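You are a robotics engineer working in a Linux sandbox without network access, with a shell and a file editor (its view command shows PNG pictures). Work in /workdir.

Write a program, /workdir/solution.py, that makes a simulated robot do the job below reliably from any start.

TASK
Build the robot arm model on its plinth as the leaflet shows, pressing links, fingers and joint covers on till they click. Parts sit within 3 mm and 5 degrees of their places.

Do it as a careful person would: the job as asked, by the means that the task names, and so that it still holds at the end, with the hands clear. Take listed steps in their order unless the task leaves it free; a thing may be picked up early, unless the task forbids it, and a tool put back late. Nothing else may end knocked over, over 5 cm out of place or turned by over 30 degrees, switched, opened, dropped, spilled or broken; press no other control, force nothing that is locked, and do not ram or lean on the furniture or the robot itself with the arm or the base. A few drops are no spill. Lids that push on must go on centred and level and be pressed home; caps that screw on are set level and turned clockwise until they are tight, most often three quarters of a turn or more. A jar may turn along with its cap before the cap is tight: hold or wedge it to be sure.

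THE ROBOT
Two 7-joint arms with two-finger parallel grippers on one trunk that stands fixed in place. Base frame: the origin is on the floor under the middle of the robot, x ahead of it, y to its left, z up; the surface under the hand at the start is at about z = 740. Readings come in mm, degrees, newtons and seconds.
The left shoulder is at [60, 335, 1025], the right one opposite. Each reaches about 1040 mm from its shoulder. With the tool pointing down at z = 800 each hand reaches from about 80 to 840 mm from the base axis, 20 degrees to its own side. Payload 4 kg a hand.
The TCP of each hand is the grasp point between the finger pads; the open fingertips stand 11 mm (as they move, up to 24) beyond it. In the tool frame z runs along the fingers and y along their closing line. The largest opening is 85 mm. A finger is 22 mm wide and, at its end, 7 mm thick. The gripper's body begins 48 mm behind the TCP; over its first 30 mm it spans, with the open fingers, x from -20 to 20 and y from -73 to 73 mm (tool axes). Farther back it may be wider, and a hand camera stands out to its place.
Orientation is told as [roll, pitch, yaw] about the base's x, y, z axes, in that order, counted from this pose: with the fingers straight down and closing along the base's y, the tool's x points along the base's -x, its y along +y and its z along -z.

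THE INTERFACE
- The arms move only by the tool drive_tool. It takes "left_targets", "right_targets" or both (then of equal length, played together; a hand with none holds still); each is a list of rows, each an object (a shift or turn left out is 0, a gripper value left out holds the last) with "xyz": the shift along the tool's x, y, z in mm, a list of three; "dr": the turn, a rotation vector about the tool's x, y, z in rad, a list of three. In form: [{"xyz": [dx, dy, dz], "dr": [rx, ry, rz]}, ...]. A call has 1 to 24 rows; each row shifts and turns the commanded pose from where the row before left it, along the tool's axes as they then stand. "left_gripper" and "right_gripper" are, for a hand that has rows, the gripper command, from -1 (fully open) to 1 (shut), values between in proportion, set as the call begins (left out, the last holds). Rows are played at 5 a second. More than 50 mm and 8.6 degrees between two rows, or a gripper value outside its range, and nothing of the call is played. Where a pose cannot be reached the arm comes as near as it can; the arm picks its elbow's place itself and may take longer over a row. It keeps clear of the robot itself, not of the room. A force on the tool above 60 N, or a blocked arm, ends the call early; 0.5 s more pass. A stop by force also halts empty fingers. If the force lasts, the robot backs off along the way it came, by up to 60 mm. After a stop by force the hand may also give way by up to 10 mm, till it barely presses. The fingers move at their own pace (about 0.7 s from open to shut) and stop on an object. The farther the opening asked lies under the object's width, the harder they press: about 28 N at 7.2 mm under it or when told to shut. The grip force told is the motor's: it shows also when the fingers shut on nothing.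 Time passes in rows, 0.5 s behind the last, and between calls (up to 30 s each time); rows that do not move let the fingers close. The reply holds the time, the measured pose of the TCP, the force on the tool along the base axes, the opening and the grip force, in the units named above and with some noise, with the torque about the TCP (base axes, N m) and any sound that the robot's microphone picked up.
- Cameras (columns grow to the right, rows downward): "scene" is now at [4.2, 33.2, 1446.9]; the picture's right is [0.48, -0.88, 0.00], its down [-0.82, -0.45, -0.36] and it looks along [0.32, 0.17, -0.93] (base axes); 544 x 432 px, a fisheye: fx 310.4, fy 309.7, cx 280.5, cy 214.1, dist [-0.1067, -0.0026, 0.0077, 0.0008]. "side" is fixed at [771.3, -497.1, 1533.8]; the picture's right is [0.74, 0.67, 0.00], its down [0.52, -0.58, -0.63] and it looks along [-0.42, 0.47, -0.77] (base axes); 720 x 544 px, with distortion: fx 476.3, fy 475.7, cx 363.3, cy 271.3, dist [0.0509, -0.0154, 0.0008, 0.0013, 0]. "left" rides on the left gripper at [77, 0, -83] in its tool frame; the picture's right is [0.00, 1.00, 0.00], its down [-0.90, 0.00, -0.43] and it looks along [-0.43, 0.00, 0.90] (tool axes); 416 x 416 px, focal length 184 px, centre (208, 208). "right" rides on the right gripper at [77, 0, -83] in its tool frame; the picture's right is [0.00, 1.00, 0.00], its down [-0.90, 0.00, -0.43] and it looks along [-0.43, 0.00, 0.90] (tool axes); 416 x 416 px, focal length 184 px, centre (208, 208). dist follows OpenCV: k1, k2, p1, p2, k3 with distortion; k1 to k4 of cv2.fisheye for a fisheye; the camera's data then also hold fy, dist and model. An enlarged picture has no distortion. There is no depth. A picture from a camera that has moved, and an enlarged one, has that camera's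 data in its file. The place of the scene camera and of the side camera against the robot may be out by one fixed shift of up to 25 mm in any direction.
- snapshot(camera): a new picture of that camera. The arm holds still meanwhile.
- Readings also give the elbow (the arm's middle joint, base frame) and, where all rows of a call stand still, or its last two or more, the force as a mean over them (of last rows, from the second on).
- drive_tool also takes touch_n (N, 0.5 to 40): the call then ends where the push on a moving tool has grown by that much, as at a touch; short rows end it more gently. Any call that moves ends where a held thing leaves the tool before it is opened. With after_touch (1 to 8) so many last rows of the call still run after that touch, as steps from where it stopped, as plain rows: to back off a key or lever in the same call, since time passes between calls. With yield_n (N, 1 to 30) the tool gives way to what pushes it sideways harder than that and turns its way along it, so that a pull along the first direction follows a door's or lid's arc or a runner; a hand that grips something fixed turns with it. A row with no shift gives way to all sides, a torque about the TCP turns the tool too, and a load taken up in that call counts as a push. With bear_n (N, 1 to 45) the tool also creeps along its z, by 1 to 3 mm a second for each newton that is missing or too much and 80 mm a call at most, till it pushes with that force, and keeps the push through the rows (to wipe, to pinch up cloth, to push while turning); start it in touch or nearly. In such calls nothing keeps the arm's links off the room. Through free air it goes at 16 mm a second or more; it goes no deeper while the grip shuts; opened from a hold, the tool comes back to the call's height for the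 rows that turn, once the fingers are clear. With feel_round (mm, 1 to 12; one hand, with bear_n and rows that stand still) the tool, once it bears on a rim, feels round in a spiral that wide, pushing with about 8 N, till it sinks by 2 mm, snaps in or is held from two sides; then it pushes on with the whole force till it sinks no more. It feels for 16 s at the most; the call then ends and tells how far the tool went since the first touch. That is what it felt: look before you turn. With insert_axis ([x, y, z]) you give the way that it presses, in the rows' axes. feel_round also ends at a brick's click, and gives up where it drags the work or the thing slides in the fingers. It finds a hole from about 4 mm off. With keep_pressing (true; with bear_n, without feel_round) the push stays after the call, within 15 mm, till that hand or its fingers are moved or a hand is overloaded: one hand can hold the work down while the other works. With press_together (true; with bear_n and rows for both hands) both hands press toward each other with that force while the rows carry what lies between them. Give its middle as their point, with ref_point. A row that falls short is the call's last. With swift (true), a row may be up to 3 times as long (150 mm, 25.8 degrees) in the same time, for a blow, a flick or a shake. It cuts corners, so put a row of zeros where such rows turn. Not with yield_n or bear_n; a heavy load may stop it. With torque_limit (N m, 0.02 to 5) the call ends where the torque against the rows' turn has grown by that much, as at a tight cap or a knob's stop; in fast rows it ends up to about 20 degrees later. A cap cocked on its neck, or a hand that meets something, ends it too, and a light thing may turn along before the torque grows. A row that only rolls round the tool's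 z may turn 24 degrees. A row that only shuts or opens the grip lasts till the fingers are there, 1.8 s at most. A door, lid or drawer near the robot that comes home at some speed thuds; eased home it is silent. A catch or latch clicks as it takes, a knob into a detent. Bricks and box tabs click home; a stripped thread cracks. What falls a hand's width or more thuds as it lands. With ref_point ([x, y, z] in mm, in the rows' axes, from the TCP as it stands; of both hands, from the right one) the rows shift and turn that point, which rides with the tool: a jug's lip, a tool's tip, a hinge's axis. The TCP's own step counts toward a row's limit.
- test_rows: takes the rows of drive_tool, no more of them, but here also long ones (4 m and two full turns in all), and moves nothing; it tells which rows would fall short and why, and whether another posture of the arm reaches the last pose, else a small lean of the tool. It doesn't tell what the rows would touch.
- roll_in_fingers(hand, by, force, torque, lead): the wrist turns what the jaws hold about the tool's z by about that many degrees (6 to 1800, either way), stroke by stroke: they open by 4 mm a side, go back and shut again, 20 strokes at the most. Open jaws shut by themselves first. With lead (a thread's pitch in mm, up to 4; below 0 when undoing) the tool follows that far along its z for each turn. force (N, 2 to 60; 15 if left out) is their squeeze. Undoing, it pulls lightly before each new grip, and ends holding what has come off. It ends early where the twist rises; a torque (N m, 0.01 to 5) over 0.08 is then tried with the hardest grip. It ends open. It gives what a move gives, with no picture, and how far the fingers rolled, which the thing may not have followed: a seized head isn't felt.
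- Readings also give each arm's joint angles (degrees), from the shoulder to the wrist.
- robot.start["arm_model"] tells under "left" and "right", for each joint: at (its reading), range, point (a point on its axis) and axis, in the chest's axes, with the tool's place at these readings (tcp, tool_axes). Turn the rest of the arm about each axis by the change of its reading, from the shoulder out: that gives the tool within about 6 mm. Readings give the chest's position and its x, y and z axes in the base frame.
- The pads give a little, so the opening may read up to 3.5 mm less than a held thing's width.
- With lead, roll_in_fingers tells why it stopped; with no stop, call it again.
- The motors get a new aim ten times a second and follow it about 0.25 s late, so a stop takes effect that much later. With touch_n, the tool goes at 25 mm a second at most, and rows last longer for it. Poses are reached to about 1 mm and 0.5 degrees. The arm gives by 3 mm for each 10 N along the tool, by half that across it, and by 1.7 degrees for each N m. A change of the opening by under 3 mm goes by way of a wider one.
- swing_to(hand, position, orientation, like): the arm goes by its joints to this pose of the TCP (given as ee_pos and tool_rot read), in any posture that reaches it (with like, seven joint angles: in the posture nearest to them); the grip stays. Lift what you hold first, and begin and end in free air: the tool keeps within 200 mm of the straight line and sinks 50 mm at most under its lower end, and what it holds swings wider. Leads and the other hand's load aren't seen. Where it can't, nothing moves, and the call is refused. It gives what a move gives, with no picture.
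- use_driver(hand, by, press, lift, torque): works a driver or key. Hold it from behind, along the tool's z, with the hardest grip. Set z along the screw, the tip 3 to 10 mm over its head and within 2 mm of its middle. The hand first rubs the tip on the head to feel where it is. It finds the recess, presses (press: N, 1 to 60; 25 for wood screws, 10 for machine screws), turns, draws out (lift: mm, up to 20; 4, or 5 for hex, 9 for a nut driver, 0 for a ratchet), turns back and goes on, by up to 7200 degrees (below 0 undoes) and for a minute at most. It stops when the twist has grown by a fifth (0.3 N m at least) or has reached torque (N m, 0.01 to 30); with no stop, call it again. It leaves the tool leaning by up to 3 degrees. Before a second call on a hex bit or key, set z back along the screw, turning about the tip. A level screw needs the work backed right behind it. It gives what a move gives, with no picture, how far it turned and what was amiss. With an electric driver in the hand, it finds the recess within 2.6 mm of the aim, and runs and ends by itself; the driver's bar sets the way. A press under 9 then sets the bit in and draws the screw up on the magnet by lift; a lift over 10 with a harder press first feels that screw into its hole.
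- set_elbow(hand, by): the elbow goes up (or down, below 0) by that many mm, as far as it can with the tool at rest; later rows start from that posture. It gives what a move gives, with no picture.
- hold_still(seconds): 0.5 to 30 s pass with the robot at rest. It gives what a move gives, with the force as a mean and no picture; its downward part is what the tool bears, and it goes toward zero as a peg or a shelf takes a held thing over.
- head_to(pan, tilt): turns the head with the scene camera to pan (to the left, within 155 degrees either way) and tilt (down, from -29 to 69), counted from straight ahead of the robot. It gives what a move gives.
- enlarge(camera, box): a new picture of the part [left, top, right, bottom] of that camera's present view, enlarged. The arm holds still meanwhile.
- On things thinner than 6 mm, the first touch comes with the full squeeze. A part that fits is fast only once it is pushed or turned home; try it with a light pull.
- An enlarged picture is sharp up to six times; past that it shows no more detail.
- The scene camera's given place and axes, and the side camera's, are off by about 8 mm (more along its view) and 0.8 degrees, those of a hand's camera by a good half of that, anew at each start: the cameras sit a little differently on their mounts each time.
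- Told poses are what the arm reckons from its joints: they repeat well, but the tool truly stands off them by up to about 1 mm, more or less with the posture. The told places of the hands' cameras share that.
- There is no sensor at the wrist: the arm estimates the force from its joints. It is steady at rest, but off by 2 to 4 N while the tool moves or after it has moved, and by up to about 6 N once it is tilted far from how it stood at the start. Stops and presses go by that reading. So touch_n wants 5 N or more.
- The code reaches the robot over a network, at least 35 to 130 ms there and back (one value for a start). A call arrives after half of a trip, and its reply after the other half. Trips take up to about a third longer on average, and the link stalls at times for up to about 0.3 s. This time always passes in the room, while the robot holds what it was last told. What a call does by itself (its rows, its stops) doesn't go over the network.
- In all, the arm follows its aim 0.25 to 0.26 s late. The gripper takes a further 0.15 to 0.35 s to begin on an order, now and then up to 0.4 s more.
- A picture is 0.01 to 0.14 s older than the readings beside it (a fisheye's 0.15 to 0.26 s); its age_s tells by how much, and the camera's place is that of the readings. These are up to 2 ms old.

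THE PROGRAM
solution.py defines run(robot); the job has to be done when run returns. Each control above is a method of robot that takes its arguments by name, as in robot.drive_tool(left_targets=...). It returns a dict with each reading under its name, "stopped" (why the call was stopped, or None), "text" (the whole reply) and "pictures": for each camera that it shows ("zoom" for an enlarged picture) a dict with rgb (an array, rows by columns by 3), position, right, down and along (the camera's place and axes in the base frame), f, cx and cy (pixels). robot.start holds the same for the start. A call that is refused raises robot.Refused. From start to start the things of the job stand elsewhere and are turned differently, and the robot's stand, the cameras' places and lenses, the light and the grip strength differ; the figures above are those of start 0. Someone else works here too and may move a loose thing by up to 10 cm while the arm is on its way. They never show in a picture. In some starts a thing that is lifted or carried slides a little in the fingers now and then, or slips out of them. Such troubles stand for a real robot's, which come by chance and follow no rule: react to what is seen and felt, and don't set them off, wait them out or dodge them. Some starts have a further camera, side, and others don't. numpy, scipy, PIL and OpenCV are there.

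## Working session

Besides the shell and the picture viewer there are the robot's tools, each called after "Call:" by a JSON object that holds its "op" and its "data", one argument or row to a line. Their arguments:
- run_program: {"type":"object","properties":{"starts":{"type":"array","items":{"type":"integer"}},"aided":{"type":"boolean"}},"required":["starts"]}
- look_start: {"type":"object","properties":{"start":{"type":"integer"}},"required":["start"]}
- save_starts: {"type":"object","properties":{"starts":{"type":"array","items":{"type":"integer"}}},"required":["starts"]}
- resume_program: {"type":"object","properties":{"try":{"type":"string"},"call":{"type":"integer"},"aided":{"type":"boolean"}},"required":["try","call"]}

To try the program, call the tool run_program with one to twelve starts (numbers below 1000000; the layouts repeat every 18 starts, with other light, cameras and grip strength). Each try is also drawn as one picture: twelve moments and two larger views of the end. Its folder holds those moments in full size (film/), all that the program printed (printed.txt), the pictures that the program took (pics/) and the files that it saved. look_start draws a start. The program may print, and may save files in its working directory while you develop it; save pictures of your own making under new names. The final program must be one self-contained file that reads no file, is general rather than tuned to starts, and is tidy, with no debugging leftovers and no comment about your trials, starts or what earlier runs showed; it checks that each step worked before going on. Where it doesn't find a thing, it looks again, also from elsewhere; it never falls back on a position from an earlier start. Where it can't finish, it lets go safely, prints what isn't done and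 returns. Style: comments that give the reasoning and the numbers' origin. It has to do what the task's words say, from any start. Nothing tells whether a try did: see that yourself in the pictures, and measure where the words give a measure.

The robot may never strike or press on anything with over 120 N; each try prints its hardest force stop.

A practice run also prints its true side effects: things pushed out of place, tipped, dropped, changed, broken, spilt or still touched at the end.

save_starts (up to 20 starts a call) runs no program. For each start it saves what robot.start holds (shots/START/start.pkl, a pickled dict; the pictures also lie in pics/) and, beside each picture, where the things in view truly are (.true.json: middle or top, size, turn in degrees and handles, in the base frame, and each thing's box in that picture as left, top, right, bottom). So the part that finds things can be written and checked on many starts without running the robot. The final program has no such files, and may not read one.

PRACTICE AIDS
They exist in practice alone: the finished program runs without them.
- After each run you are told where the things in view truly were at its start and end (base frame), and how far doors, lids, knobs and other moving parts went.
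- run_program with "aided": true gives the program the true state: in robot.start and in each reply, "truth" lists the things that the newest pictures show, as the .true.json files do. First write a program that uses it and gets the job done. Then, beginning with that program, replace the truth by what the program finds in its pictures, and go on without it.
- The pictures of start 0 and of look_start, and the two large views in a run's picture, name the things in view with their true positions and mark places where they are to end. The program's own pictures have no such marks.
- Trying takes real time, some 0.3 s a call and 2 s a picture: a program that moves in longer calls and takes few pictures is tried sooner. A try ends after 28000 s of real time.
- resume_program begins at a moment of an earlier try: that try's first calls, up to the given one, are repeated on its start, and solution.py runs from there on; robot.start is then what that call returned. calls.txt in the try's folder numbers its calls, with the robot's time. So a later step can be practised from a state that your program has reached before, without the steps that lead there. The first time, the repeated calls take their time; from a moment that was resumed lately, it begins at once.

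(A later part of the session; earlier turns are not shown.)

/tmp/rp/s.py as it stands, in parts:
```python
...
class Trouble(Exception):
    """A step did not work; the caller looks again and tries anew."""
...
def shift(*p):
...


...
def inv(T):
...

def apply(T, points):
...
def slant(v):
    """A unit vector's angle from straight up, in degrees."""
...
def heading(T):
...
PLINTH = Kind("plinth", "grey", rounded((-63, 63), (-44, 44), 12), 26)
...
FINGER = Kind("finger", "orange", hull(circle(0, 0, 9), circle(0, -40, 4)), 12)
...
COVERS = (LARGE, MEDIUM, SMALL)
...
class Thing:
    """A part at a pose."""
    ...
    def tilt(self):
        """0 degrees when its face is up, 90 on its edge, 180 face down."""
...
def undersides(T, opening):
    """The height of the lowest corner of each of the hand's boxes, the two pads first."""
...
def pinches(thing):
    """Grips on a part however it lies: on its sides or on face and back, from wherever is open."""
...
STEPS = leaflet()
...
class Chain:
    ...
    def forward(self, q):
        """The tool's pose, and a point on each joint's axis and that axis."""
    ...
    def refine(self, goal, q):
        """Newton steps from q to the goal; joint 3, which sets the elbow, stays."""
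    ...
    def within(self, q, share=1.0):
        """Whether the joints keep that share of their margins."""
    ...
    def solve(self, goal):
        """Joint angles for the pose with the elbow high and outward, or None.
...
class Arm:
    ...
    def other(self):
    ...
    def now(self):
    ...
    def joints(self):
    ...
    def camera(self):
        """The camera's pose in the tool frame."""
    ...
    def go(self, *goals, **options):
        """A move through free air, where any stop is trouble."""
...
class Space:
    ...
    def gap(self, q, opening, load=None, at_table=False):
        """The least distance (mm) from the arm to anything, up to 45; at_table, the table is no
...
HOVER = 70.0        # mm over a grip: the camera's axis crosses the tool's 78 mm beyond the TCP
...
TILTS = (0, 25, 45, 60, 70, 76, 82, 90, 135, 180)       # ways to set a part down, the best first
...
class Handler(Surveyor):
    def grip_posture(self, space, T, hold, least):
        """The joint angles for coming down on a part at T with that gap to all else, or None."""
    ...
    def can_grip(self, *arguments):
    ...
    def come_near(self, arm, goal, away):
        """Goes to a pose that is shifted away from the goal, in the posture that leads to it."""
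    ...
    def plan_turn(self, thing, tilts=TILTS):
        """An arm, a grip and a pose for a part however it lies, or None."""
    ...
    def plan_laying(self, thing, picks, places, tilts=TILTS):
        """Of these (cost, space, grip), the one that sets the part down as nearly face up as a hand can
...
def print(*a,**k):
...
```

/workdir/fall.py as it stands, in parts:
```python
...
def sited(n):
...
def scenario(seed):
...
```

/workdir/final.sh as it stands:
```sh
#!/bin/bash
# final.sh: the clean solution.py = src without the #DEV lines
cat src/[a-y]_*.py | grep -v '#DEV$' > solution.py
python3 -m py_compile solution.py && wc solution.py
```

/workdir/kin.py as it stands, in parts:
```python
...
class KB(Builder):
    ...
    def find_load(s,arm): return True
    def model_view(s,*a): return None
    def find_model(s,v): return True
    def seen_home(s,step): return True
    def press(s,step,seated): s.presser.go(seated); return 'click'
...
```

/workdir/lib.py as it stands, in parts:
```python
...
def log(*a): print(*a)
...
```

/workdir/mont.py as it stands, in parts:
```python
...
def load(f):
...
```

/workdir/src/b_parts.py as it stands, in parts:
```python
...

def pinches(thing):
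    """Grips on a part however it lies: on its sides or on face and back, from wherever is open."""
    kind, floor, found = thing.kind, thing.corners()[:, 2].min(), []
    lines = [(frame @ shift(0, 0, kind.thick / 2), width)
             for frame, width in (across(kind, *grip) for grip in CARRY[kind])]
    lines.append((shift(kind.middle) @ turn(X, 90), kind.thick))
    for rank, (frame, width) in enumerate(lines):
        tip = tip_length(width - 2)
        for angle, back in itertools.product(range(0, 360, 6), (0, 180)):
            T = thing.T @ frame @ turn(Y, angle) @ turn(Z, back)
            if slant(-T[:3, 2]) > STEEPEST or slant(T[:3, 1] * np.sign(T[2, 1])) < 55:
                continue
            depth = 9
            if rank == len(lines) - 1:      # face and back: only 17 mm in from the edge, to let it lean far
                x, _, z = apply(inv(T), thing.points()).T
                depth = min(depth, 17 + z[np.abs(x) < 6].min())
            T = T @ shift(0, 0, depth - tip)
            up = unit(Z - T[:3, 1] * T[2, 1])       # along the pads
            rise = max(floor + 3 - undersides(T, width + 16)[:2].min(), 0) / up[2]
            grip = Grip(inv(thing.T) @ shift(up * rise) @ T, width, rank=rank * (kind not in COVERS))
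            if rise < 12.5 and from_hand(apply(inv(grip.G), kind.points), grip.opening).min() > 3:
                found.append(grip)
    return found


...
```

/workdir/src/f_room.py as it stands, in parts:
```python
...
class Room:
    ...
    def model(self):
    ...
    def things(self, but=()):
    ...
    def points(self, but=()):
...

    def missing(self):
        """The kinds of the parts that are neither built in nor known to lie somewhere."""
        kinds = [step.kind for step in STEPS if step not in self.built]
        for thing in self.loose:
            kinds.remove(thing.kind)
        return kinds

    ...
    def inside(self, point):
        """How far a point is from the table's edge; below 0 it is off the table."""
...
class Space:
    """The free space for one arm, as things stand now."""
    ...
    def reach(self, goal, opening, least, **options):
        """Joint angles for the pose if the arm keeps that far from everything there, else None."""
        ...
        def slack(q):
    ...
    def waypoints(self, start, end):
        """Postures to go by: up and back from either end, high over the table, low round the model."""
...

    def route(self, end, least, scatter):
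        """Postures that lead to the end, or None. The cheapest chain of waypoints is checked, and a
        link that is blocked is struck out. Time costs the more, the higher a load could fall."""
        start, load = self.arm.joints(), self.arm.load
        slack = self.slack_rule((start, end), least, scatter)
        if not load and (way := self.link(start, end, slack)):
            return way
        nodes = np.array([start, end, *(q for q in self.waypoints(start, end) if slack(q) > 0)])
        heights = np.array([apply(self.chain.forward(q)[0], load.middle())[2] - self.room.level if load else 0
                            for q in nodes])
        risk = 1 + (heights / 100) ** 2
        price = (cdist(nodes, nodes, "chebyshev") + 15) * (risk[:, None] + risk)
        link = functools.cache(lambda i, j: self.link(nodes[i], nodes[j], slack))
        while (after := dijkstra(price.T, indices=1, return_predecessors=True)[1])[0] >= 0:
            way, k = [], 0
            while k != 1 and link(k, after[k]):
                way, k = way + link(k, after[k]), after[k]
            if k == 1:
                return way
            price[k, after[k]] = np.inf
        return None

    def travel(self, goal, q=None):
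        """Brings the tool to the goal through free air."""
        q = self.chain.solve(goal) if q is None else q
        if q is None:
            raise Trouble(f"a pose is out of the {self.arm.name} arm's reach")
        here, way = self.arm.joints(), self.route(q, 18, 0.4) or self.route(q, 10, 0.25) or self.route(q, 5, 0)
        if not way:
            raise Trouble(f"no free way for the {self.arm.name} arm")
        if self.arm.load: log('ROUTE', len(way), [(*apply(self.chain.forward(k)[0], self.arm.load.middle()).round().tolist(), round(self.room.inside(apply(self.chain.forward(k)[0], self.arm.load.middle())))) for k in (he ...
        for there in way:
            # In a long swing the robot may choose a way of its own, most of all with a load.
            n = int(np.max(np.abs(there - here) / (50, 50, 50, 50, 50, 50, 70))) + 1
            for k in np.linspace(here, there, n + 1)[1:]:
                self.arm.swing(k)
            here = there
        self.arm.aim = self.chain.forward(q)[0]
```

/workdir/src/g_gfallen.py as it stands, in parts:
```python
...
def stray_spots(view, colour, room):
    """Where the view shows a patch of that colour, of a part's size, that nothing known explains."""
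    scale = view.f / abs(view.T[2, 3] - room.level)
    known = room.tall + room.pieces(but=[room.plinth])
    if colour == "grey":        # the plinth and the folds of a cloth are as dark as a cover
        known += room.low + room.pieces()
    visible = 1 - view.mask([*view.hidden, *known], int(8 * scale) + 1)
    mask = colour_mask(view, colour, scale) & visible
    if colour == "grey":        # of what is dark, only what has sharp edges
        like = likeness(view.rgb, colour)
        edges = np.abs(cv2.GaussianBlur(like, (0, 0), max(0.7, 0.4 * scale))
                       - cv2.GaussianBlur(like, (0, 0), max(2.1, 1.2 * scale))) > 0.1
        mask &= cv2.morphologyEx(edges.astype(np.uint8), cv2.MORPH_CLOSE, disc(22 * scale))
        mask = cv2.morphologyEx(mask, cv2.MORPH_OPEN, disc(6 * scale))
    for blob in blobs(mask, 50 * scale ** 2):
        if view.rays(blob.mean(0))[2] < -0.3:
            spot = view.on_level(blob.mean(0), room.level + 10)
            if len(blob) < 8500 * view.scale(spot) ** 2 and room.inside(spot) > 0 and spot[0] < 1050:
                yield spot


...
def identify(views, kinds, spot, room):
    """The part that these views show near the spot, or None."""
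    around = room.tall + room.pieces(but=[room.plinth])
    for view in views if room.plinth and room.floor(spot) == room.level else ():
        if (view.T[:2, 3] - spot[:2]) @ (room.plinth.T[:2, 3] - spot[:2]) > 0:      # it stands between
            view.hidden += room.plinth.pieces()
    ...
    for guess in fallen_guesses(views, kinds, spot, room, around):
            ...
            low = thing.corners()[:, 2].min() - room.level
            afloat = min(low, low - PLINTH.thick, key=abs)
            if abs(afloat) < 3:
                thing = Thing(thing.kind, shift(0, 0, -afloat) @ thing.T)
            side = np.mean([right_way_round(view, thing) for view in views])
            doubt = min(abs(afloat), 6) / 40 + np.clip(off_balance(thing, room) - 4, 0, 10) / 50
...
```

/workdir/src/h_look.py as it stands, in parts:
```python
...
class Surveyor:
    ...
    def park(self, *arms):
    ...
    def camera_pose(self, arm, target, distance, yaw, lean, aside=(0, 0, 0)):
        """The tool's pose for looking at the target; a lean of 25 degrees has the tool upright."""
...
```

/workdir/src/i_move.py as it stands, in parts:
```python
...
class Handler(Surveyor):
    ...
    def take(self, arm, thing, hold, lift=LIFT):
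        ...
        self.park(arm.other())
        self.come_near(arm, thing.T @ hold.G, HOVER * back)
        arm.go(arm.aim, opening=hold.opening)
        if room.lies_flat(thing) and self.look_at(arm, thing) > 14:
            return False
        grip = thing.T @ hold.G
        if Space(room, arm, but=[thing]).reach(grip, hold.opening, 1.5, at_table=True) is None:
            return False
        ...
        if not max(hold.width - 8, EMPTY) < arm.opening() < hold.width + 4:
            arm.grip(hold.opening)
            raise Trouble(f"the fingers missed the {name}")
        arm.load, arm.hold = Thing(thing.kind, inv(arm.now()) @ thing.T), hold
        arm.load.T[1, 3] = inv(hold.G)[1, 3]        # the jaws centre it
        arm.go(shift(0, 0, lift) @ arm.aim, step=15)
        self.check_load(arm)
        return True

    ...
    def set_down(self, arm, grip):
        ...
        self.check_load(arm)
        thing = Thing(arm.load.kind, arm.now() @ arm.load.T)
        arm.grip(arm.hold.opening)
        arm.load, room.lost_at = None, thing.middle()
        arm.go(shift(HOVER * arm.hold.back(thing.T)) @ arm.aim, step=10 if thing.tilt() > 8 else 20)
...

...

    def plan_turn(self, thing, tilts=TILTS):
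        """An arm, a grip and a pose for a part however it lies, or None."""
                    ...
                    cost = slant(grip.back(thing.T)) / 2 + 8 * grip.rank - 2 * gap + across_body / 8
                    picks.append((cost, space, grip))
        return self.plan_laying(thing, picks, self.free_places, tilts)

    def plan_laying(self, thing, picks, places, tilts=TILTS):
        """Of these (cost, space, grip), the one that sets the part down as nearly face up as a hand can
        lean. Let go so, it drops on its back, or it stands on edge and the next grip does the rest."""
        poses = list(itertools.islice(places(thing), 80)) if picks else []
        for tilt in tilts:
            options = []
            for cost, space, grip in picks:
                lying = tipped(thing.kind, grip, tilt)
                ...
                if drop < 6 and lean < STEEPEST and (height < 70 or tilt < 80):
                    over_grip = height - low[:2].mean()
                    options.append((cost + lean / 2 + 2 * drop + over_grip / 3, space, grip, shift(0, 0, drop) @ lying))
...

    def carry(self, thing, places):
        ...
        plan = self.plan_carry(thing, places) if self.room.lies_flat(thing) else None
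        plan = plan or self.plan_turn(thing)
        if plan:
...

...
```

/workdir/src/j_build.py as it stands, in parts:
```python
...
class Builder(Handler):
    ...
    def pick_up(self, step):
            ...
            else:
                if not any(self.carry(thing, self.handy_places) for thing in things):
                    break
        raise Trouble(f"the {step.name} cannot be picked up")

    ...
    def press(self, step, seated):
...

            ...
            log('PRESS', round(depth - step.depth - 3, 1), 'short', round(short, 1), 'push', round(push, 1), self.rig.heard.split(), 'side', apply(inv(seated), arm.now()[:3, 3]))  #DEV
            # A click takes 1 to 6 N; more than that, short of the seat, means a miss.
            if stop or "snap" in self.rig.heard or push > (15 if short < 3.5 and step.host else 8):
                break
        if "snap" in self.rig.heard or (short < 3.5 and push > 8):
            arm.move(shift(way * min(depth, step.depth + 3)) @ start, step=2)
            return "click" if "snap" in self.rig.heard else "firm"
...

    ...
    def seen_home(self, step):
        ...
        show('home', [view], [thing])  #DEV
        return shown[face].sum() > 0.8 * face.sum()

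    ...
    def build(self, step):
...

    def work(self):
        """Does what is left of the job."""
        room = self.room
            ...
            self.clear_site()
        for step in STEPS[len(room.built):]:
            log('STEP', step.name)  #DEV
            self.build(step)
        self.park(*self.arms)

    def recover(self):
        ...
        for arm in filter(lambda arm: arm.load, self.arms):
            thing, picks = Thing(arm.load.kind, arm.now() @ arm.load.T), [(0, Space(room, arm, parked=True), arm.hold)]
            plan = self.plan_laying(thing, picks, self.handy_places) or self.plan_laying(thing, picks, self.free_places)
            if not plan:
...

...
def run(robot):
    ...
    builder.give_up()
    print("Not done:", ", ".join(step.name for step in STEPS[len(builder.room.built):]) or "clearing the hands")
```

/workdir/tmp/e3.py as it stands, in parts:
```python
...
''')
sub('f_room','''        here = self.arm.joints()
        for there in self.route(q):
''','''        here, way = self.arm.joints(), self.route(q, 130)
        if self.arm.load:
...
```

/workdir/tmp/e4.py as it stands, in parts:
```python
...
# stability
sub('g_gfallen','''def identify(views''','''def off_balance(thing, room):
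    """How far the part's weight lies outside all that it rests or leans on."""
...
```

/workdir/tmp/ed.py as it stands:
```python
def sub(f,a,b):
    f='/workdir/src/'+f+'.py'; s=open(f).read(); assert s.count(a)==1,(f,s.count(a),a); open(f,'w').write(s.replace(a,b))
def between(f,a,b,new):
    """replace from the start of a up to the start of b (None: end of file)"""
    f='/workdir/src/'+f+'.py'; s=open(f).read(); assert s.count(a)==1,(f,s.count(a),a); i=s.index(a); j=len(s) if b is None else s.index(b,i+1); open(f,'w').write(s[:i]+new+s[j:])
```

```bash
cd /workdir; cp -r src /tmp/src_026; cat > tmp/e7.py <<'EOF'
from ed import *
# press: never accept a part that went past its seat
sub('j_build','''            # A click takes 1 to 6 N; more than that, short of the seat, means a miss.
            if stop or "snap" in self.rig.heard or push > (15 if short < 3.5 and step.host else 8):
                break
        if "snap" in self.rig.heard or (short < 3.5 and push > 8):
''','''            # A click takes 1 to 6 N. More than that short of the seat means a miss, and so does a
            # tool that gets past the seat: then the part slides in the fingers.
            if stop or "snap" in self.rig.heard or short < -3.5 or push > (15 if short < 3.5 and step.host else 8):
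                break
        if "snap" in self.rig.heard or (abs(short) < 3.5 and push > 8):
''')
sub('j_build','''        for step in STEPS[len(room.built):]:
            log('STEP', step.name)  #DEV
            self.build(step)
        self.park(*self.arms)
''','''        for step in room.to_do():
            log('STEP', step.name)  #DEV
            self.build(step)
        self.inspect()
        self.park(*self.arms)
''')
sub('j_build','''    def work(self):
''','''    def inspect(self):
        """Looks at the whole model from its front. A part that has come off is to be built in again."""
        room, arm = self.room, self.presser
        space, middle = Space(room, arm), np.mean([thing.middle() for thing in room.model()[1:]], 0)
        poses = (self.camera_pose(arm, middle, 230, heading(room.plinth.T) + 90 + aside + back, lean * sign)
                 for aside in (0, 20, -20) for lean in (70, 55) for back, sign in ((0, 1), (180, -1)))
        self.travel(arm, next((T for T in poses if space.reach(T, 85, 20) is not None), arm.aim))
        arm.go(arm.aim, opening=85)
        if not self.find_model([self.model_view(arm)]):
            raise Trouble("the model cannot be made out")
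        gone = [step for step in room.built if step.kind in (FINGER, *COVERS) and not self.seen_home(step)]
        if gone:
            room.built, room.lost_at = [step for step in room.built if step not in gone], middle
            raise Trouble(f"the {gone[0].name} is no longer on the model")

    def work(self):
''')
sub('j_build','''", ".join(step.name for step in STEPS[len(builder.room.built):]) or "clearing the hands")''','''", ".join(step.name for step in builder.room.to_do()) or "the last check")''')
sub('f_room','''    def missing(self):
        """The kinds of the parts that are neither built in nor known to lie somewhere."""
        kinds = [step.kind for step in STEPS if step not in self.built]
''','''    def to_do(self):
        return [step for step in STEPS if step not in self.built]

    def missing(self):
        """The kinds of the parts that are neither built in nor known to lie somewhere."""
        kinds = [step.kind for step in self.to_do()]
''')
sub('g_gfallen','''            afloat = min(low, low - PLINTH.thick, key=abs)
''','''            afloat = min(low, low - PLINTH.thick, key=abs)
            if afloat > 40:
                continue
''')
sub('g_gfallen','''room.inside(spot) > 0 and spot[0] < 1050:''','''room.inside(spot) > 8 and np.hypot(*spot[:2]) < 960:''')
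EOF
cd tmp && python3 e7.py; cd ..; grep -n "inspect\|def lib\|exec" lib.py | head; export OMP_NUM_THREADS=1; python3 - <<'EOF'
from kin import *
from fall import sited
for n in range(18):
    b=sited(n); room=b.room; room.loose=[]; room.built=list(STEPS); arm=b.presser
    space, middle = Space(room, arm), np.mean([thing.middle() for thing in room.model()[1:]], 0)
    out=[]
    for aside in (0,20,-20):
        for lean in (70,55):
            for back,sign in ((0,1),(180,-1)):
                T=b.camera_pose(arm, middle, 230, heading(room.plinth.T) + 90 + aside + back, lean * sign)
                out.append(int(space.reach(T,85,20) is not None))
    T=b.camera_pose(arm, middle, 230, heading(room.plinth.T) + 90, 70)
    print(n,out,middle.round(),(T@arm.camera())[:3,3].round(),T[:3,3].round(),T[:3,2].round(2))
EOF
```

```text
2:exec(''.join(open(f).read() for f in sorted(glob.glob('/workdir/src/[a-y]_*.py'))))
0 [1, 1, 1, 1, 1, 0, 1, 0, 1, 1, 1, 1] [509.   3. 879.] [509. 220. 958.] [509. 107. 953.] [-0.   -0.7  -0.71]
1 [1, 1, 1, 1, 1, 1, 1, 0, 1, 1, 1, 1] [529.  43. 879.] [529. 260. 958.] [529. 147. 954.] [-0.   -0.7  -0.71]
2 [1, 1, 1, 1, 1, 0, 1, 0, 1, 1, 1, 1] [509.   3. 879.] [509. 220. 958.] [509. 107. 952.] [ 0.   -0.7  -0.71]
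3 [1, 1, 1, 1, 1, 1, 1, 1, 1, 1, 1, 1] [489. -17. 879.] [489. 200. 958.] [490.  87. 953.] [ 0.   -0.7  -0.71]
4 [1, 1, 1, 1, 1, 1, 1, 1, 1, 1, 1, 1] [529.  83. 879.] [529. 300. 958.] [530. 187. 953.] [ 0.   -0.7  -0.71]
5 [1, 1, 1, 1, 1, 1, 1, 1, 1, 1, 1, 1] [489. -17. 879.] [489. 200. 958.] [489.  87. 953.] [-0.   -0.7  -0.71]
6 [1, 1, 1, 1, 1, 0, 1, 0, 1, 1, 1, 1] [509.  23. 879.] [509. 240. 958.] [509. 127. 953.] [ 0.   -0.7  -0.71]
7 [1, 1, 1, 1, 1, 1, 1, 1, 1, 1, 1, 1] [509. -37. 879.] [509. 180. 958.] [509.  67. 953.] [-0.   -0.7  -0.71]
8 [1, 1, 1, 1, 1, 0, 1, 0, 1, 1, 1, 1] [509.  23. 879.] [509. 240. 958.] [509. 127. 953.] [ 0.   -0.7  -0.71]
9 [1, 1, 1, 1, 1, 0, 1, 0, 1, 1, 1, 1] [549.  23. 879.] [549. 240. 958.] [549. 127. 953.] [-0.   -0.7  -0.71]
10 [1, 1, 1, 1, 1, 1, 1, 1, 1, 1, 1, 1] [529. -57. 879.] [529. 160. 958.] [530.  47. 953.] [ 0.   -0.7  -0.71]
11 [1, 1, 1, 1, 1, 0, 1, 0, 1, 1, 1, 1] [509.   3. 879.] [509. 220. 958.] [510. 107. 953.] [ 0.   -0.7  -0.71]
12 [1, 1, 1, 1, 1, 0, 1, 0, 1, 1, 1, 1] [509.   3. 879.] [509. 220. 958.] [509. 107. 953.] [-0.   -0.7  -0.71]
13 [1, 1, 1, 1, 1, 0, 1, 0, 1, 1, 1, 1] [509.   3. 879.] [509. 220. 958.] [509. 107. 953.] [ 0.   -0.7  -0.71]
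14 [1, 1, 1, 1, 1, 1, 1, 1, 1, 1, 1, 1] [529. -57. 879.] [529. 160. 958.] [529.  47. 953.] [ 0.   -0.7  -0.71]
15 [1, 1, 1, 1, 1, 0, 1, 1, 1, 1, 1, 1] [ 491. -115.  879.] [521.  99. 958.] [506. -13. 953.] [-0.1  -0.69 -0.71]
16 [1, 1, 1, 1, 1, 0, 1, 0, 1, 1, 1, 1] [509.   3. 879.] [509. 220. 958.] [509. 107. 953.] [-0.   -0.7  -0.71]
17 [1, 1, 1, 1, 1, 1, 1, 1, 1, 1, 1, 1] [489. -17. 879.] [489. 200. 958.] [489.  87. 953.] [-0.   -0.7  -0.71]
```

```bash
cd /workdir; cat > tmp/e8.py <<'EOF'
from ed import *
between('j_build','''        space, middle = Space(room, arm), np.mean(''','''        self.travel(arm, next((T for T in poses''','''        space, middle = Space(room, arm), np.mean([thing.middle() for thing in room.model()[1:]], 0)
        # Aimed 60 mm high, so that the fingers, which are at the picture's top, hide nothing.
        poses = (self.camera_pose(arm, middle + 60 * Z, 230, heading(room.plinth.T) + 90 + aside, lean)
                 for aside in (0, 20, -20) for lean in (70, 55))
''')
sub('j_build','return shown[face].sum() > 0.8 * face.sum()','return shown[face].sum() >= 0.8 * face.sum()')
EOF
cd tmp && python3 e8.py; cd ..; export OMP_NUM_THREADS=1; (time python3 tmp/f1.py 67 81 97 114) 2>&1 | cut -c1-330 & (python3 tmp/f1.py 21 105 110 40 56 > /tmp/f2.txt 2>&1); wait; cut -c1-330 /tmp/f2.txt
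```

```text
67 14 gripper body near 178 [141.  57.  15.] [540. -70.]
    no free way for the left arm ['tidy', '<genexpr>', 'carry', 'put', 'come_near', 'travel', 'travel']
    CARRY gripper body left Grip w 54 lean 46 56 tilt 178 76 [ 399.46 -126.87  754.57] -> [ 395.42 -154.89  771.09]
    from [  60.   75.  -45.   52.   74.  106. -145.] [ 379. -147.  808.] 45.0 to [   3.   58.  -45.  116. -128.   17.   14.] [ 395. -140.  842.] 24.3 open 54.0 gripper body
81 1 gripper body on 90 [15. -6. 47.] [540.  30.]
    no free way for the right arm ['tidy', '<genexpr>', 'carry', 'put', 'come_near', 'travel', 'travel']
    CARRY gripper body right Grip w 61 lean 56 54 tilt 90 90 [524.53  35.55 786.81] -> [537.41 -66.86 767.  ]
    from [ 39.  62. -45.  96.  98.  91.  12.] [515.  36. 845.] 0.0 to [-23.  66. -45.  87. -17.  48. -68.] [539. -75. 826.] 39.1 open 60.94999980926514 gripper body
97 2 small cover near 90 [144. -83.  13.] [520. -10.]
    no free way for the left arm ['tidy', '<genexpr>', 'carry', 'take', 'take', 'come_near', 'travel', 'travel']
    CARRY small cover left Grip w 26 lean 49 17 tilt 90 25 [376.46  73.21 752.97] -> [370.05  71.46 750.18]
    from [-57.  14. -45.  92.  10.  78. 101.] [ 410.  465. 1060.] 45.0 to [ 45.  71. -45.  67.  55. 110.  -9.] [365.  10. 817.] 22.1 open 85.1 None
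114 2 small cover far 180 [106.  56.   6.] [520. -10.]
    no free way for the left arm ['build', 'pick_up', 'take', 'take', 'come_near', 'travel', 'travel']
    CARRY small cover right Grip w 26 lean 60 44 tilt 180 76 [413.85 -66.32 745.5 ] -> [385.09 -23.26 757.17]
    CARRY small cover right Grip w 26 lean 30 45 tilt 90 45 [385.09 -23.26 753.  ] -> [377.06 -28.06 752.59]
    from [-57.  14. -45.  92.  10.  78. 101.] [ 410.  465. 1060.] 45.0 to [  36.   39.  -20.   97.   17.   48. -153.] [377. -28. 836.] 7.7 open 85.1 None

real	0m28.288s
user	0m27.747s
sys	0m0.256s
21 5 medium cover near 0 [-123.   34.    6.] [500. -30.]
    the medium cover cannot be picked up ['build', 'pick_up']
105 5 outer finger far 90 [-91.   7.   7.] [500. -30.]
    the outer finger cannot be picked up ['build', 'pick_up']
110 10 large cover near 0 [-121.  -14.    6.] [540. -70.]
    the large cover cannot be picked up ['build', 'pick_up']
40 10 small cover on 90 [-62.  19.  39.] [540. -70.]
    the small cover cannot be picked up ['build', 'pick_up']
56 6 small cover on 0 [31.  4. 32.] [520.  10.]
    the small cover cannot be picked up ['build', 'pick_up']
```

```bash
cd /workdir; cat > tmp/e9.py <<'EOF'
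from ed import *
sub('i_move','''        self.come_near(arm, thing.T @ hold.G, HOVER * back)
        arm.go(arm.aim, opening=hold.opening)
''','''        arm.grip(hold.opening)
        self.come_near(arm, thing.T @ hold.G, HOVER * back)
''')
sub('i_move','''        arm.go(shift(0, 0, lift) @ arm.aim, step=15)
''','''        arm.go(shift(back * lift / max(back[2], 0.7)) @ arm.aim, step=15)
''')
sub('i_move','''picks.append((cost, space, grip))''','''picks.append((cost, space, grip, q))''')
sub('i_move','''"""Of these (cost, space, grip), the one that sets the part down as nearly face up as a hand can
        lean. Let go so, it drops on its back, or it stands on edge and the next grip does the rest."""''',
'''"""Of these (cost, space, grip, posture), the one that sets the part down as nearly face up as a
        hand can lean. Let go so, it drops on its back, or it stands on edge for the next grip."""''')
sub('i_move','for cost, space, grip in picks:','for cost, space, grip, q in picks:')
between('i_move','''                    over_grip = height''','''        return None

    def carry''','''                    cost += lean / 2 + 2 * drop + (height - low[:2].mean()) / 3
                    options.append((cost, space, grip, q, shift(0, 0, drop) @ lying))
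            for _, space, grip, q, lying in sorted(options, key=lambda option: option[0])[:8]:
                ways = ((np.abs(end - q).max(), T @ lying) for T in poses
                        if (end := self.grip_posture(space, T @ lying, grip, 10)) is not None)
                if way := min(itertools.islice(ways, 10), key=lambda way: way[0], default=None):
                    return space.arm, grip, way[1]
''')
sub('j_build','''            thing, picks = Thing(arm.load.kind, arm.now() @ arm.load.T), [(0, Space(room, arm, parked=True), arm.hold)]
''','''            thing = Thing(arm.load.kind, arm.now() @ arm.load.T)
            picks = [(0, Space(room, arm, parked=True), arm.hold, arm.joints())]
''')
sub('f_room','''    def route(self, end, least, scatter):''','''    def detours(self, start, end):
        """More postures, for when those leave no way: scattered round either end and between them."""
        rng = np.random.default_rng(0)
        found = [self.chain.refine(shift(rng.normal((0, 0, 60), 70)) @ self.chain.forward(q)[0], q)
                 for q in (start, end) for _ in range(25)]
        found += [start + (end - start) * rng.uniform(0, 1, 7) - rng.uniform(0, 30) * np.eye(7)[1] for _ in range(50)]
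        return [q for q in found if q is not None and self.chain.within(q, 0.5)]

    def route(self, end, least, scatter, detours=False):''')
sub('f_room','''        nodes = np.array([start, end, *(q for q in self.waypoints(start, end) if slack(q) > 0)])
''','''        vias = self.waypoints(start, end) + (self.detours(start, end) if detours else [])
        nodes = np.array([start, end, *(q for q in vias if slack(q) > 0)])
''')
sub('f_room','''        here, way = self.arm.joints(), self.route(q, 18, 0.4) or self.route(q, 10, 0.25) or self.route(q, 5, 0)
''','''        here = self.arm.joints()
        way = self.route(q, 18, 0.4) or self.route(q, 10, 0.25) or self.route(q, 5, 0, detours=True)
''')
EOF
cd tmp && python3 e9.py; cd ..; sed -i 's/    def seen_home(s,step): return True/    def seen_home(s,step): return True/' kin.py; export OMP_NUM_THREADS=1; (time python3 fall.py x 67 81 97 114) 2>&1 | cut -c1-330
```

```text
67 L14 gripper body near tilt 178 at [141.  57.] gap 39 edge 141 ok takes 3 cpu 7
81 L1 gripper body on tilt 90 at [15. -6.] gap 0 edge 264 ok takes 3 cpu 3
97 L2 small cover near tilt 90 at [144. -83.] gap 59 edge 172 ok takes 2 cpu 4
114 L2 small cover far tilt 180 at [106.  56.] gap 18 edge 210 ok takes 3 cpu 14

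real	0m31.484s
user	0m30.967s
sys	0m0.153s
```

```bash
cd /workdir; ./final.sh; export OMP_NUM_THREADS=1; cp -r src /tmp/src_027; nohup python3 fall.py 120 300 > /tmp/fall_a.txt 2>&1 &
sleep 1
```

```text
  2225  13824 111206 solution.py
```

Call:
{"op": "run_program", "data": {
  "starts": [30,36]
}}

```text
start 30: the program ran to its end; ended at 1194 s after 730 calls; force stops 0; side effects: none; picture: runs/027_start30/film.png
truly, at the start (base frame, mm): model plinth middle [483.0, -62.0, 753.0], turned 61.0 degrees; shoulder post middle [414.0, 108.0, 755.0], turned -104.0 degrees; upper arm link middle [360.0, 310.0, 753.0], turned -90.0 degrees; forearm link middle [642.0, 303.0, 752.0], turned -172.0 degrees; gripper body middle [580.0, -310.0, 751.0], turned -3.0 degrees; gripper finger middle [474.0, -240.0, 746.0], turned 26.0 degrees; gripper finger middle [353.0, -264.0, 746.0], turned 99.0 degrees; large joint cover middle [572.0, 121.0, 746.0], turned -13.0 degrees; medium joint cover middle [398.0, -194.0, 746.0], turned 176.0 degrees; small joint cover middle [638.0, -207.0, 746.0], turned -110.0 degrees; orange t-shirt middle [503.0, -466.0, 756.0], its own corners (two of the hem, then the upper outer ends) [[363.0, -557.0, 742.0], [474.0, -429.0, 741.0], [523.0, -434.0, 745.0], [305.0, -487.0, 749.0]], the middle of its top edge [492.0, -360.0, 743.0], 33% lying open; robot model leaflet middle [794.0, 25.0, 873.0], turned -97.0 degrees
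truly, at the end (base frame, mm): model plinth middle [521.0, -10.0, 753.0], turned 180.0 degrees; shoulder post middle [539.0, -29.0, 795.0], turned 180.0 degrees; upper arm link middle [554.0, -10.0, 861.0], turned 180.0 degrees; forearm link middle [522.0, 7.0, 918.0], turned 180.0 degrees; gripper body middle [466.0, 20.0, 915.0], turned 180.0 degrees; gripper finger middle [449.0, 28.0, 877.0], turned 180.0 degrees; gripper finger middle [483.0, 28.0, 877.0], turned 180.0 degrees; large joint cover middle [539.0, -3.0, 817.0], turned -180.0 degrees; medium joint cover middle [574.0, 15.0, 909.0], turned 0.0 degrees; small joint cover middle [466.0, 30.0, 930.0], turned -5.0 degrees; orange t-shirt middle [503.0, -466.0, 756.0], its own corners (two of the hem, then the upper outer ends) [[363.0, -557.0, 742.0], [474.0, -429.0, 741.0], [523.0, -434.0, 745.0], [305.0, -487.0, 749.0]], the middle of its top edge [492.0, -360.0, 743.0], 33% lying open
Starting anew after 0 parts: left arm: stopped (left hand): the held thing left the tool; the commanded pose is now the measured one
Starting anew after 5 parts: left arm: stopped (left hand): the held thing left the tool; the commanded pose is now the measured one
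The model is built.

start 36: the program ran to its end; ended at 1633 s after 1028 calls; force stops 0; side effects: none; picture: runs/027_start36/film.png
truly, at the start (base frame, mm): model plinth middle [476.0, 7.0, 753.0], turned -89.0 degrees; shoulder post middle [599.0, -57.0, 755.0], turned 15.0 degrees; upper arm link middle [349.0, 302.0, 753.0], turned -47.0 degrees; forearm link middle [330.0, 85.0, 752.0], turned -136.0 degrees; gripper body middle [302.0, -147.0, 751.0], turned 51.0 degrees; gripper finger middle [690.0, -250.0, 746.0], turned -21.0 degrees; gripper finger middle [346.0, -299.0, 746.0], turned -86.0 degrees; large joint cover middle [250.0, -321.0, 746.0], turned 21.0 degrees; medium joint cover middle [457.0, -121.0, 746.0], turned 99.0 degrees; small joint cover middle [481.0, -234.0, 746.0], turned -62.0 degrees; orange t-shirt middle [453.0, -516.0, 756.0], its own corners (two of the hem, then the upper outer ends) [[313.0, -607.0, 742.0], [425.0, -479.0, 741.0], [474.0, -484.0, 745.0], [256.0, -537.0, 749.0]], the middle of its top edge [442.0, -410.0, 743.0], 33% lying open; robot model leaflet middle [765.0, 7.0, 873.0], turned -92.0 degrees
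truly, at the end (base frame, mm): model plinth middle [519.0, -10.0, 753.0], turned -180.0 degrees; shoulder post middle [538.0, -29.0, 795.0], turned -180.0 degrees; upper arm link middle [553.0, -10.0, 862.0], turned -180.0 degrees; forearm link middle [520.0, 7.0, 918.0], turned -180.0 degrees; gripper body middle [464.0, 20.0, 916.0], turned -180.0 degrees; gripper finger middle [447.0, 28.0, 878.0], turned -180.0 degrees; gripper finger middle [481.0, 28.0, 878.0], turned -180.0 degrees; large joint cover middle [537.0, -2.0, 817.0], turned -177.0 degrees; medium joint cover middle [572.0, 15.0, 909.0], turned 20.0 degrees; small joint cover middle [464.0, 29.0, 930.0], turned -176.0 degrees; orange t-shirt middle [453.0, -516.0, 756.0], its own corners (two of the hem, then the upper outer ends) [[313.0, -607.0, 742.0], [425.0, -479.0, 741.0], [474.0, -484.0, 745.0], [256.0, -537.0, 749.0]], the middle of its top edge [442.0, -410.0, 743.0], 33% lying open
Starting anew after 0 parts: right arm: stopped (right hand): the held thing left the tool; the commanded pose is now the measured one
Starting anew after 1 parts: left arm: stopped (left hand): the held thing left the tool; the commanded pose is now the measured one
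Starting anew after 5 parts: left arm: stopped (left hand): the held thing left the tool; the commanded pose is now the measured one
Starting anew after 5 parts: left arm: stopped (left hand): the held thing left the tool; the commanded pose is now the measured one
Starting anew after 5 parts: the finger slipped out of the fingers
Starting anew after 5 parts: the outer finger cannot be made out in the fingers
Starting anew after 8 parts: left arm: stopped (left hand): the held thing left the tool; the commanded pose is now the measured one
The model is built.
```

View /workdir/runs/027_start36/film.png

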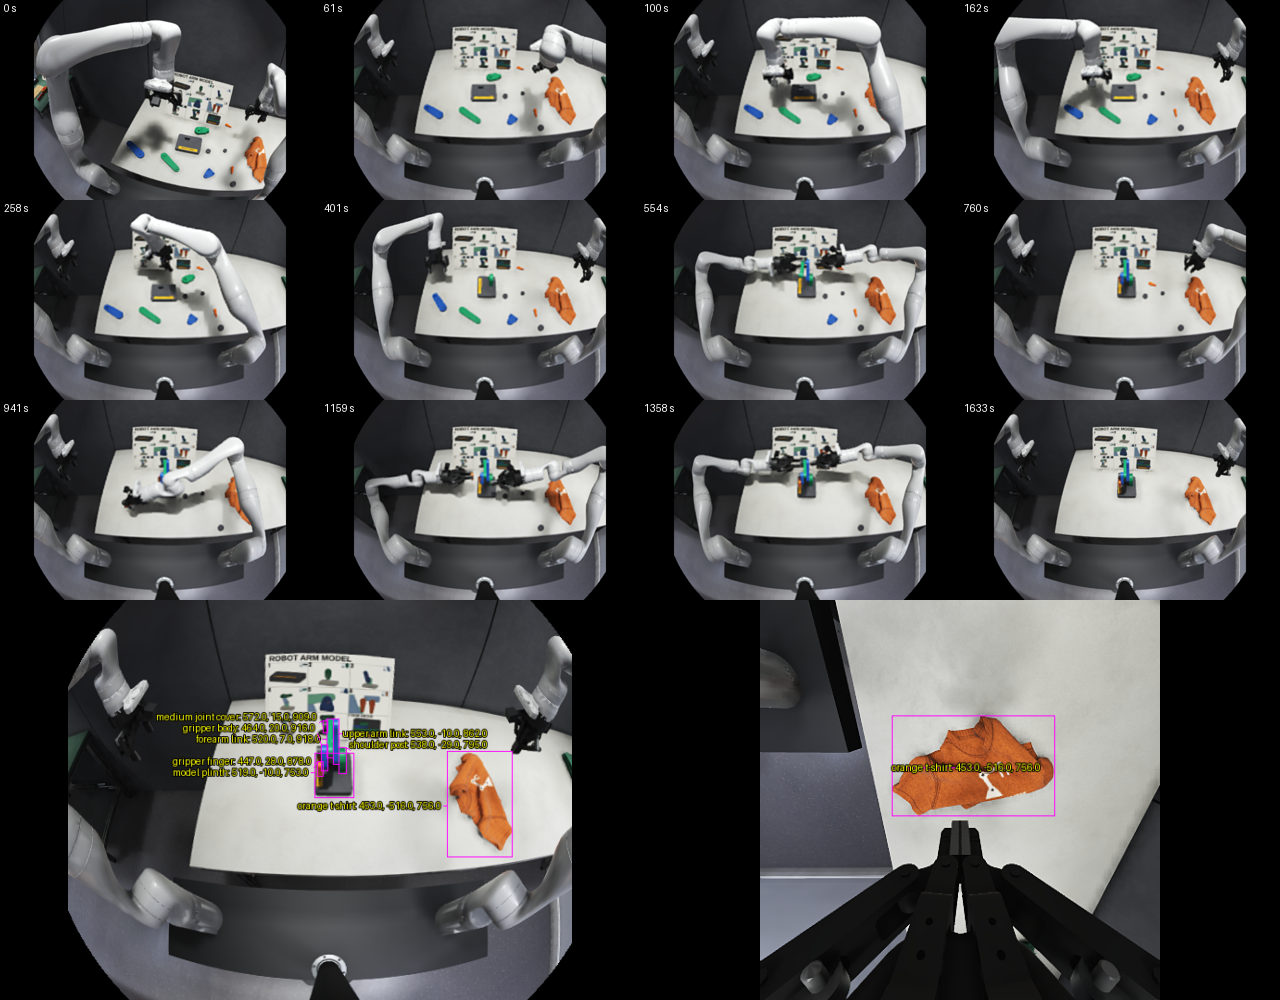

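```bash
wc -l /tmp/fall_a.txt; grep -v " ok " /tmp/fall_a.txt | cut -c1-200
```

```text
180 /tmp/fall_a.txt
129 L9 gripper body near tilt 90 at [118.  72.] gap 15 edge 138 TROUBLE the gripper body cannot be picked up takes 0 cpu 0
139 L7 gripper body far tilt 178 at [-221.  234.] gap 206 edge 348 TROUBLE the gripper body cannot be picked up takes 0 cpu 0
234 L8 medium cover far tilt 90 at [-105.    1.] gap 13 edge 321 TROUBLE the medium cover cannot be picked up takes 0 cpu 1
238 L11 gripper body near tilt 90 at [123.  34.] gap 17 edge 191 TROUBLE the gripper body cannot be picked up takes 0 cpu 0
267 L10 outer finger near tilt 179 at [-143.    9.] gap 53 edge 379 TROUBLE the outer finger cannot be picked up takes 0 cpu 1
```

```bash
cd /workdir; cat > tmp/f2.py <<'EOF'
import sys; sys.path.insert(0,'/workdir')
from fall import *
for seed in map(int,sys.argv[1:]):
    b,n,step,t,mode=scenario(seed); room=b.room
    print(seed,'L',n,step.name,mode,round(t.tilt()),'pl',apply(inv(room.plinth.T),t.middle()).round(),'base',t.middle().round(),'nearest fixed',round(cKDTree(room.fixed).query(t.points())[0].min()),'loose',round(min([cKDTree(o.points()).query(t.points())[0].min() for o in room.loose if o is not t],default=99)))
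    P=pinches(t)
    for arm in b.arms:
        sp=Space(room,arm,but=[t],parked=True); sp0=Space(room,arm,but=room.things(),parked=True)
        qs=[(g,arm.chain.solve(t.T@g.G)) for g in P]; qs=[(g,q) for g,q in qs if q is not None]
        gaps=np.array([sp.gap(q,g.opening,at_table=True) for g,q in qs]); gaps0=np.array([sp0.gap(q,g.opening,at_table=True) for g,q in qs])
        ok=[g for g,q in qs if b.can_grip(sp,t.T,g,2.5)]
        print('   ',arm.name,'pinches',len(P),'ik',len(qs),'best gap',gaps.max(initial=-99).round(1),'w/o parts',gaps0.max(initial=-99).round(1),'n>2.5',(gaps>2.5).sum(),'can',len(ok))
EOF
export OMP_NUM_THREADS=1; python3 tmp/f2.py 129 139 234 238 267 21 105 110 40 56
```

```text
129 L 9 gripper body near 90 pl [118.  72.  21.] base [442. -62. 761.] nearest fixed 298 loose 32
    left pinches 38 ik 28 best gap 0.0 w/o parts 43.0 n>2.5 0 can 0
    right pinches 38 ik 38 best gap 0.0 w/o parts 43.2 n>2.5 0 can 0
139 L 7 gripper body far 178 pl [-221.  234.   15.] base [ 741. -284.  755.] nearest fixed 11 loose 18
    left pinches 78 ik 0 best gap -99.0 w/o parts -99.0 n>2.5 0 can 0
    right pinches 78 ik 47 best gap 1.4 w/o parts 23.2 n>2.5 0 can 0
234 L 8 medium cover far 90 pl [-105.    1.   16.] base [625.   9. 756.] nearest fixed 129 loose 309
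    left pinches 116 ik 56 best gap 0.0 w/o parts 39.4 n>2.5 0 can 0
    right pinches 116 ik 70 best gap 0.2 w/o parts 8.1 n>2.5 0 can 0
238 L 11 gripper body near 90 pl [123.  34.  21.] base [397. -44. 761.] nearest fixed 219 loose 56
    left pinches 38 ik 30 best gap 0.0 w/o parts 36.9 n>2.5 0 can 0
    right pinches 38 ik 38 best gap 0.0 w/o parts 36.9 n>2.5 0 can 0
267 L 10 outer finger near 180 pl [-143.    9.    6.] base [683. -79. 746.] nearest fixed 13 loose 152
    left pinches 162 ik 70 best gap 2.7 w/o parts 2.7 n>2.5 4 can 0
    right pinches 162 ik 104 best gap 2.8 w/o parts 2.8 n>2.5 4 can 0
21 L 5 medium cover near 0 pl [-123.   34.    6.] base [623. -64. 746.] nearest fixed 17 loose 381
    left pinches 240 ik 134 best gap 0.0 w/o parts 0.0 n>2.5 0 can 0
    right pinches 240 ik 175 best gap 0.0 w/o parts 3.3 n>2.5 0 can 0
105 L 5 outer finger far 90 pl [-91.   7.   7.] base [591. -37. 747.] nearest fixed 54 loose 196
    left pinches 70 ik 48 best gap 0.0 w/o parts 11.6 n>2.5 0 can 0
    right pinches 70 ik 54 best gap 0.0 w/o parts 4.9 n>2.5 0 can 0
110 L 10 large cover near 0 pl [-121.  -14.    6.] base [661. -56. 746.] nearest fixed 26 loose 99
    left pinches 240 ik 124 best gap 2.5 w/o parts 7.6 n>2.5 0 can 0
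    right pinches 240 ik 156 best gap 2.4 w/o parts 5.3 n>2.5 0 can 0
40 L 10 small cover on 90 pl [-62.  19.  39.] base [602. -89. 779.] nearest fixed 98 loose 166
    left pinches 84 ik 51 best gap 0.0 w/o parts 0.0 n>2.5 0 can 0
    right pinches 84 ik 67 best gap 0.6 w/o parts 0.6 n>2.5 0 can 0
56 L 6 small cover on 0 pl [31.  4. 32.] base [489.   6. 772.] nearest fixed 169 loose 81
    left pinches 240 ik 206 best gap 1.6 w/o parts 1.6 n>2.5 0 can 0
    right pinches 240 ik 205 best gap 0.0 w/o parts 0.0 n>2.5 0 can 0
```

```bash
cd /workdir; cat > tmp/e10.py <<'EOF'
from ed import *
sub('b_parts','def pinches(thing):','def pinches(thing, play):')
sub('b_parts','undersides(T, width + 16)[:2]','undersides(T, width + play)[:2]')
sub('b_parts','@ T, width, rank=rank * (kind not in COVERS))','@ T, width, play, rank * (kind not in COVERS))')
sub('b_parts','grip.opening).min() > 3:','grip.opening).min() > play / 5:')
between('i_move','    def plan_turn(','    def plan_laying(','''    def plan_turn(self, thing, play, least):
        """An arm, a grip with that play and gap, and a pose for a part however it lies; or None."""
        picks, grips = [], pinches(thing, play)
        for arm in self.arms:
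            space = Space(self.room, arm, but=[thing], parked=True)
            for grip in grips:
                if (q := self.grip_posture(space, thing.T, grip, least)) is not None:
                    gap = min(space.gap(q, grip.opening, at_table=True), 10)
                    across_body = max(-arm.chain.side * thing.middle()[1], 0)
                    cost = slant(grip.back(thing.T)) / 2 + 8 * grip.rank - 2 * gap + across_body / 8
                    picks.append((cost, space, grip, q))
        return self.plan_laying(thing, picks, self.free_places)

''')
sub('i_move','def plan_laying(self, thing, picks, places, tilts=TILTS):','def plan_laying(self, thing, picks, places):')
sub('i_move','for tilt in tilts:','for tilt in TILTS:')
sub('i_move','plan = plan or self.plan_turn(thing)','plan = plan or self.plan_turn(thing, 16, 2.5) or self.plan_turn(thing, 7, 1)')
sub('i_move','reach(grip, hold.opening, 1.5, at_table=True)','reach(grip, hold.opening, 0.9, at_table=True)')
sub('j_build','''                if not any(self.carry(thing, self.handy_places) for thing in things):
''','''                neighbours = [other for other in room.loose if other not in things
                              and cdist(other.points()[::4], things[0].points()[::4]).min() < 45]
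                if not any(self.carry(thing, self.handy_places) for thing in things + neighbours):
''')
EOF
cd tmp && python3 e10.py; cd ..; export OMP_NUM_THREADS=1; (python3 fall.py x 129 139 234 238 267 & python3 fall.py x 21 105 110 40 56; wait) 2>&1 | cut -c1-200
```

```text
129 L9 gripper body near tilt 90 at [118.  72.] gap 15 edge 138 TROUBLE the gripper body cannot be picked up takes 1 cpu 3
21 L5 medium cover near tilt 0 at [-123.   34.] gap 32 edge 427 TROUBLE the medium cover cannot be picked up takes 0 cpu 3
105 L5 outer finger far tilt 90 at [-91.   7.] gap 7 edge 394 TROUBLE the outer finger cannot be picked up takes 0 cpu 1
110 L10 large cover near tilt 0 at [-121.  -14.] gap 26 edge 402 ok takes 2 cpu 7
139 L7 gripper body far tilt 178 at [-221.  234.] gap 206 edge 348 ok takes 4 cpu 13
234 L8 medium cover far tilt 90 at [-105.    1.] gap 13 edge 321 TROUBLE the medium cover cannot be picked up takes 0 cpu 2
238 L11 gripper body near tilt 90 at [123.  34.] gap 17 edge 191 TROUBLE the gripper body cannot be picked up takes 0 cpu 1
40 L10 small cover on tilt 90 at [-62.  19.] gap 0 edge 347 ok takes 3 cpu 7
56 L6 small cover on tilt 0 at [31.  4.] gap 0 edge 280 ok takes 2 cpu 6
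267 L10 outer finger near tilt 179 at [-143.    9.] gap 53 edge 379 ok takes 4 cpu 13
```

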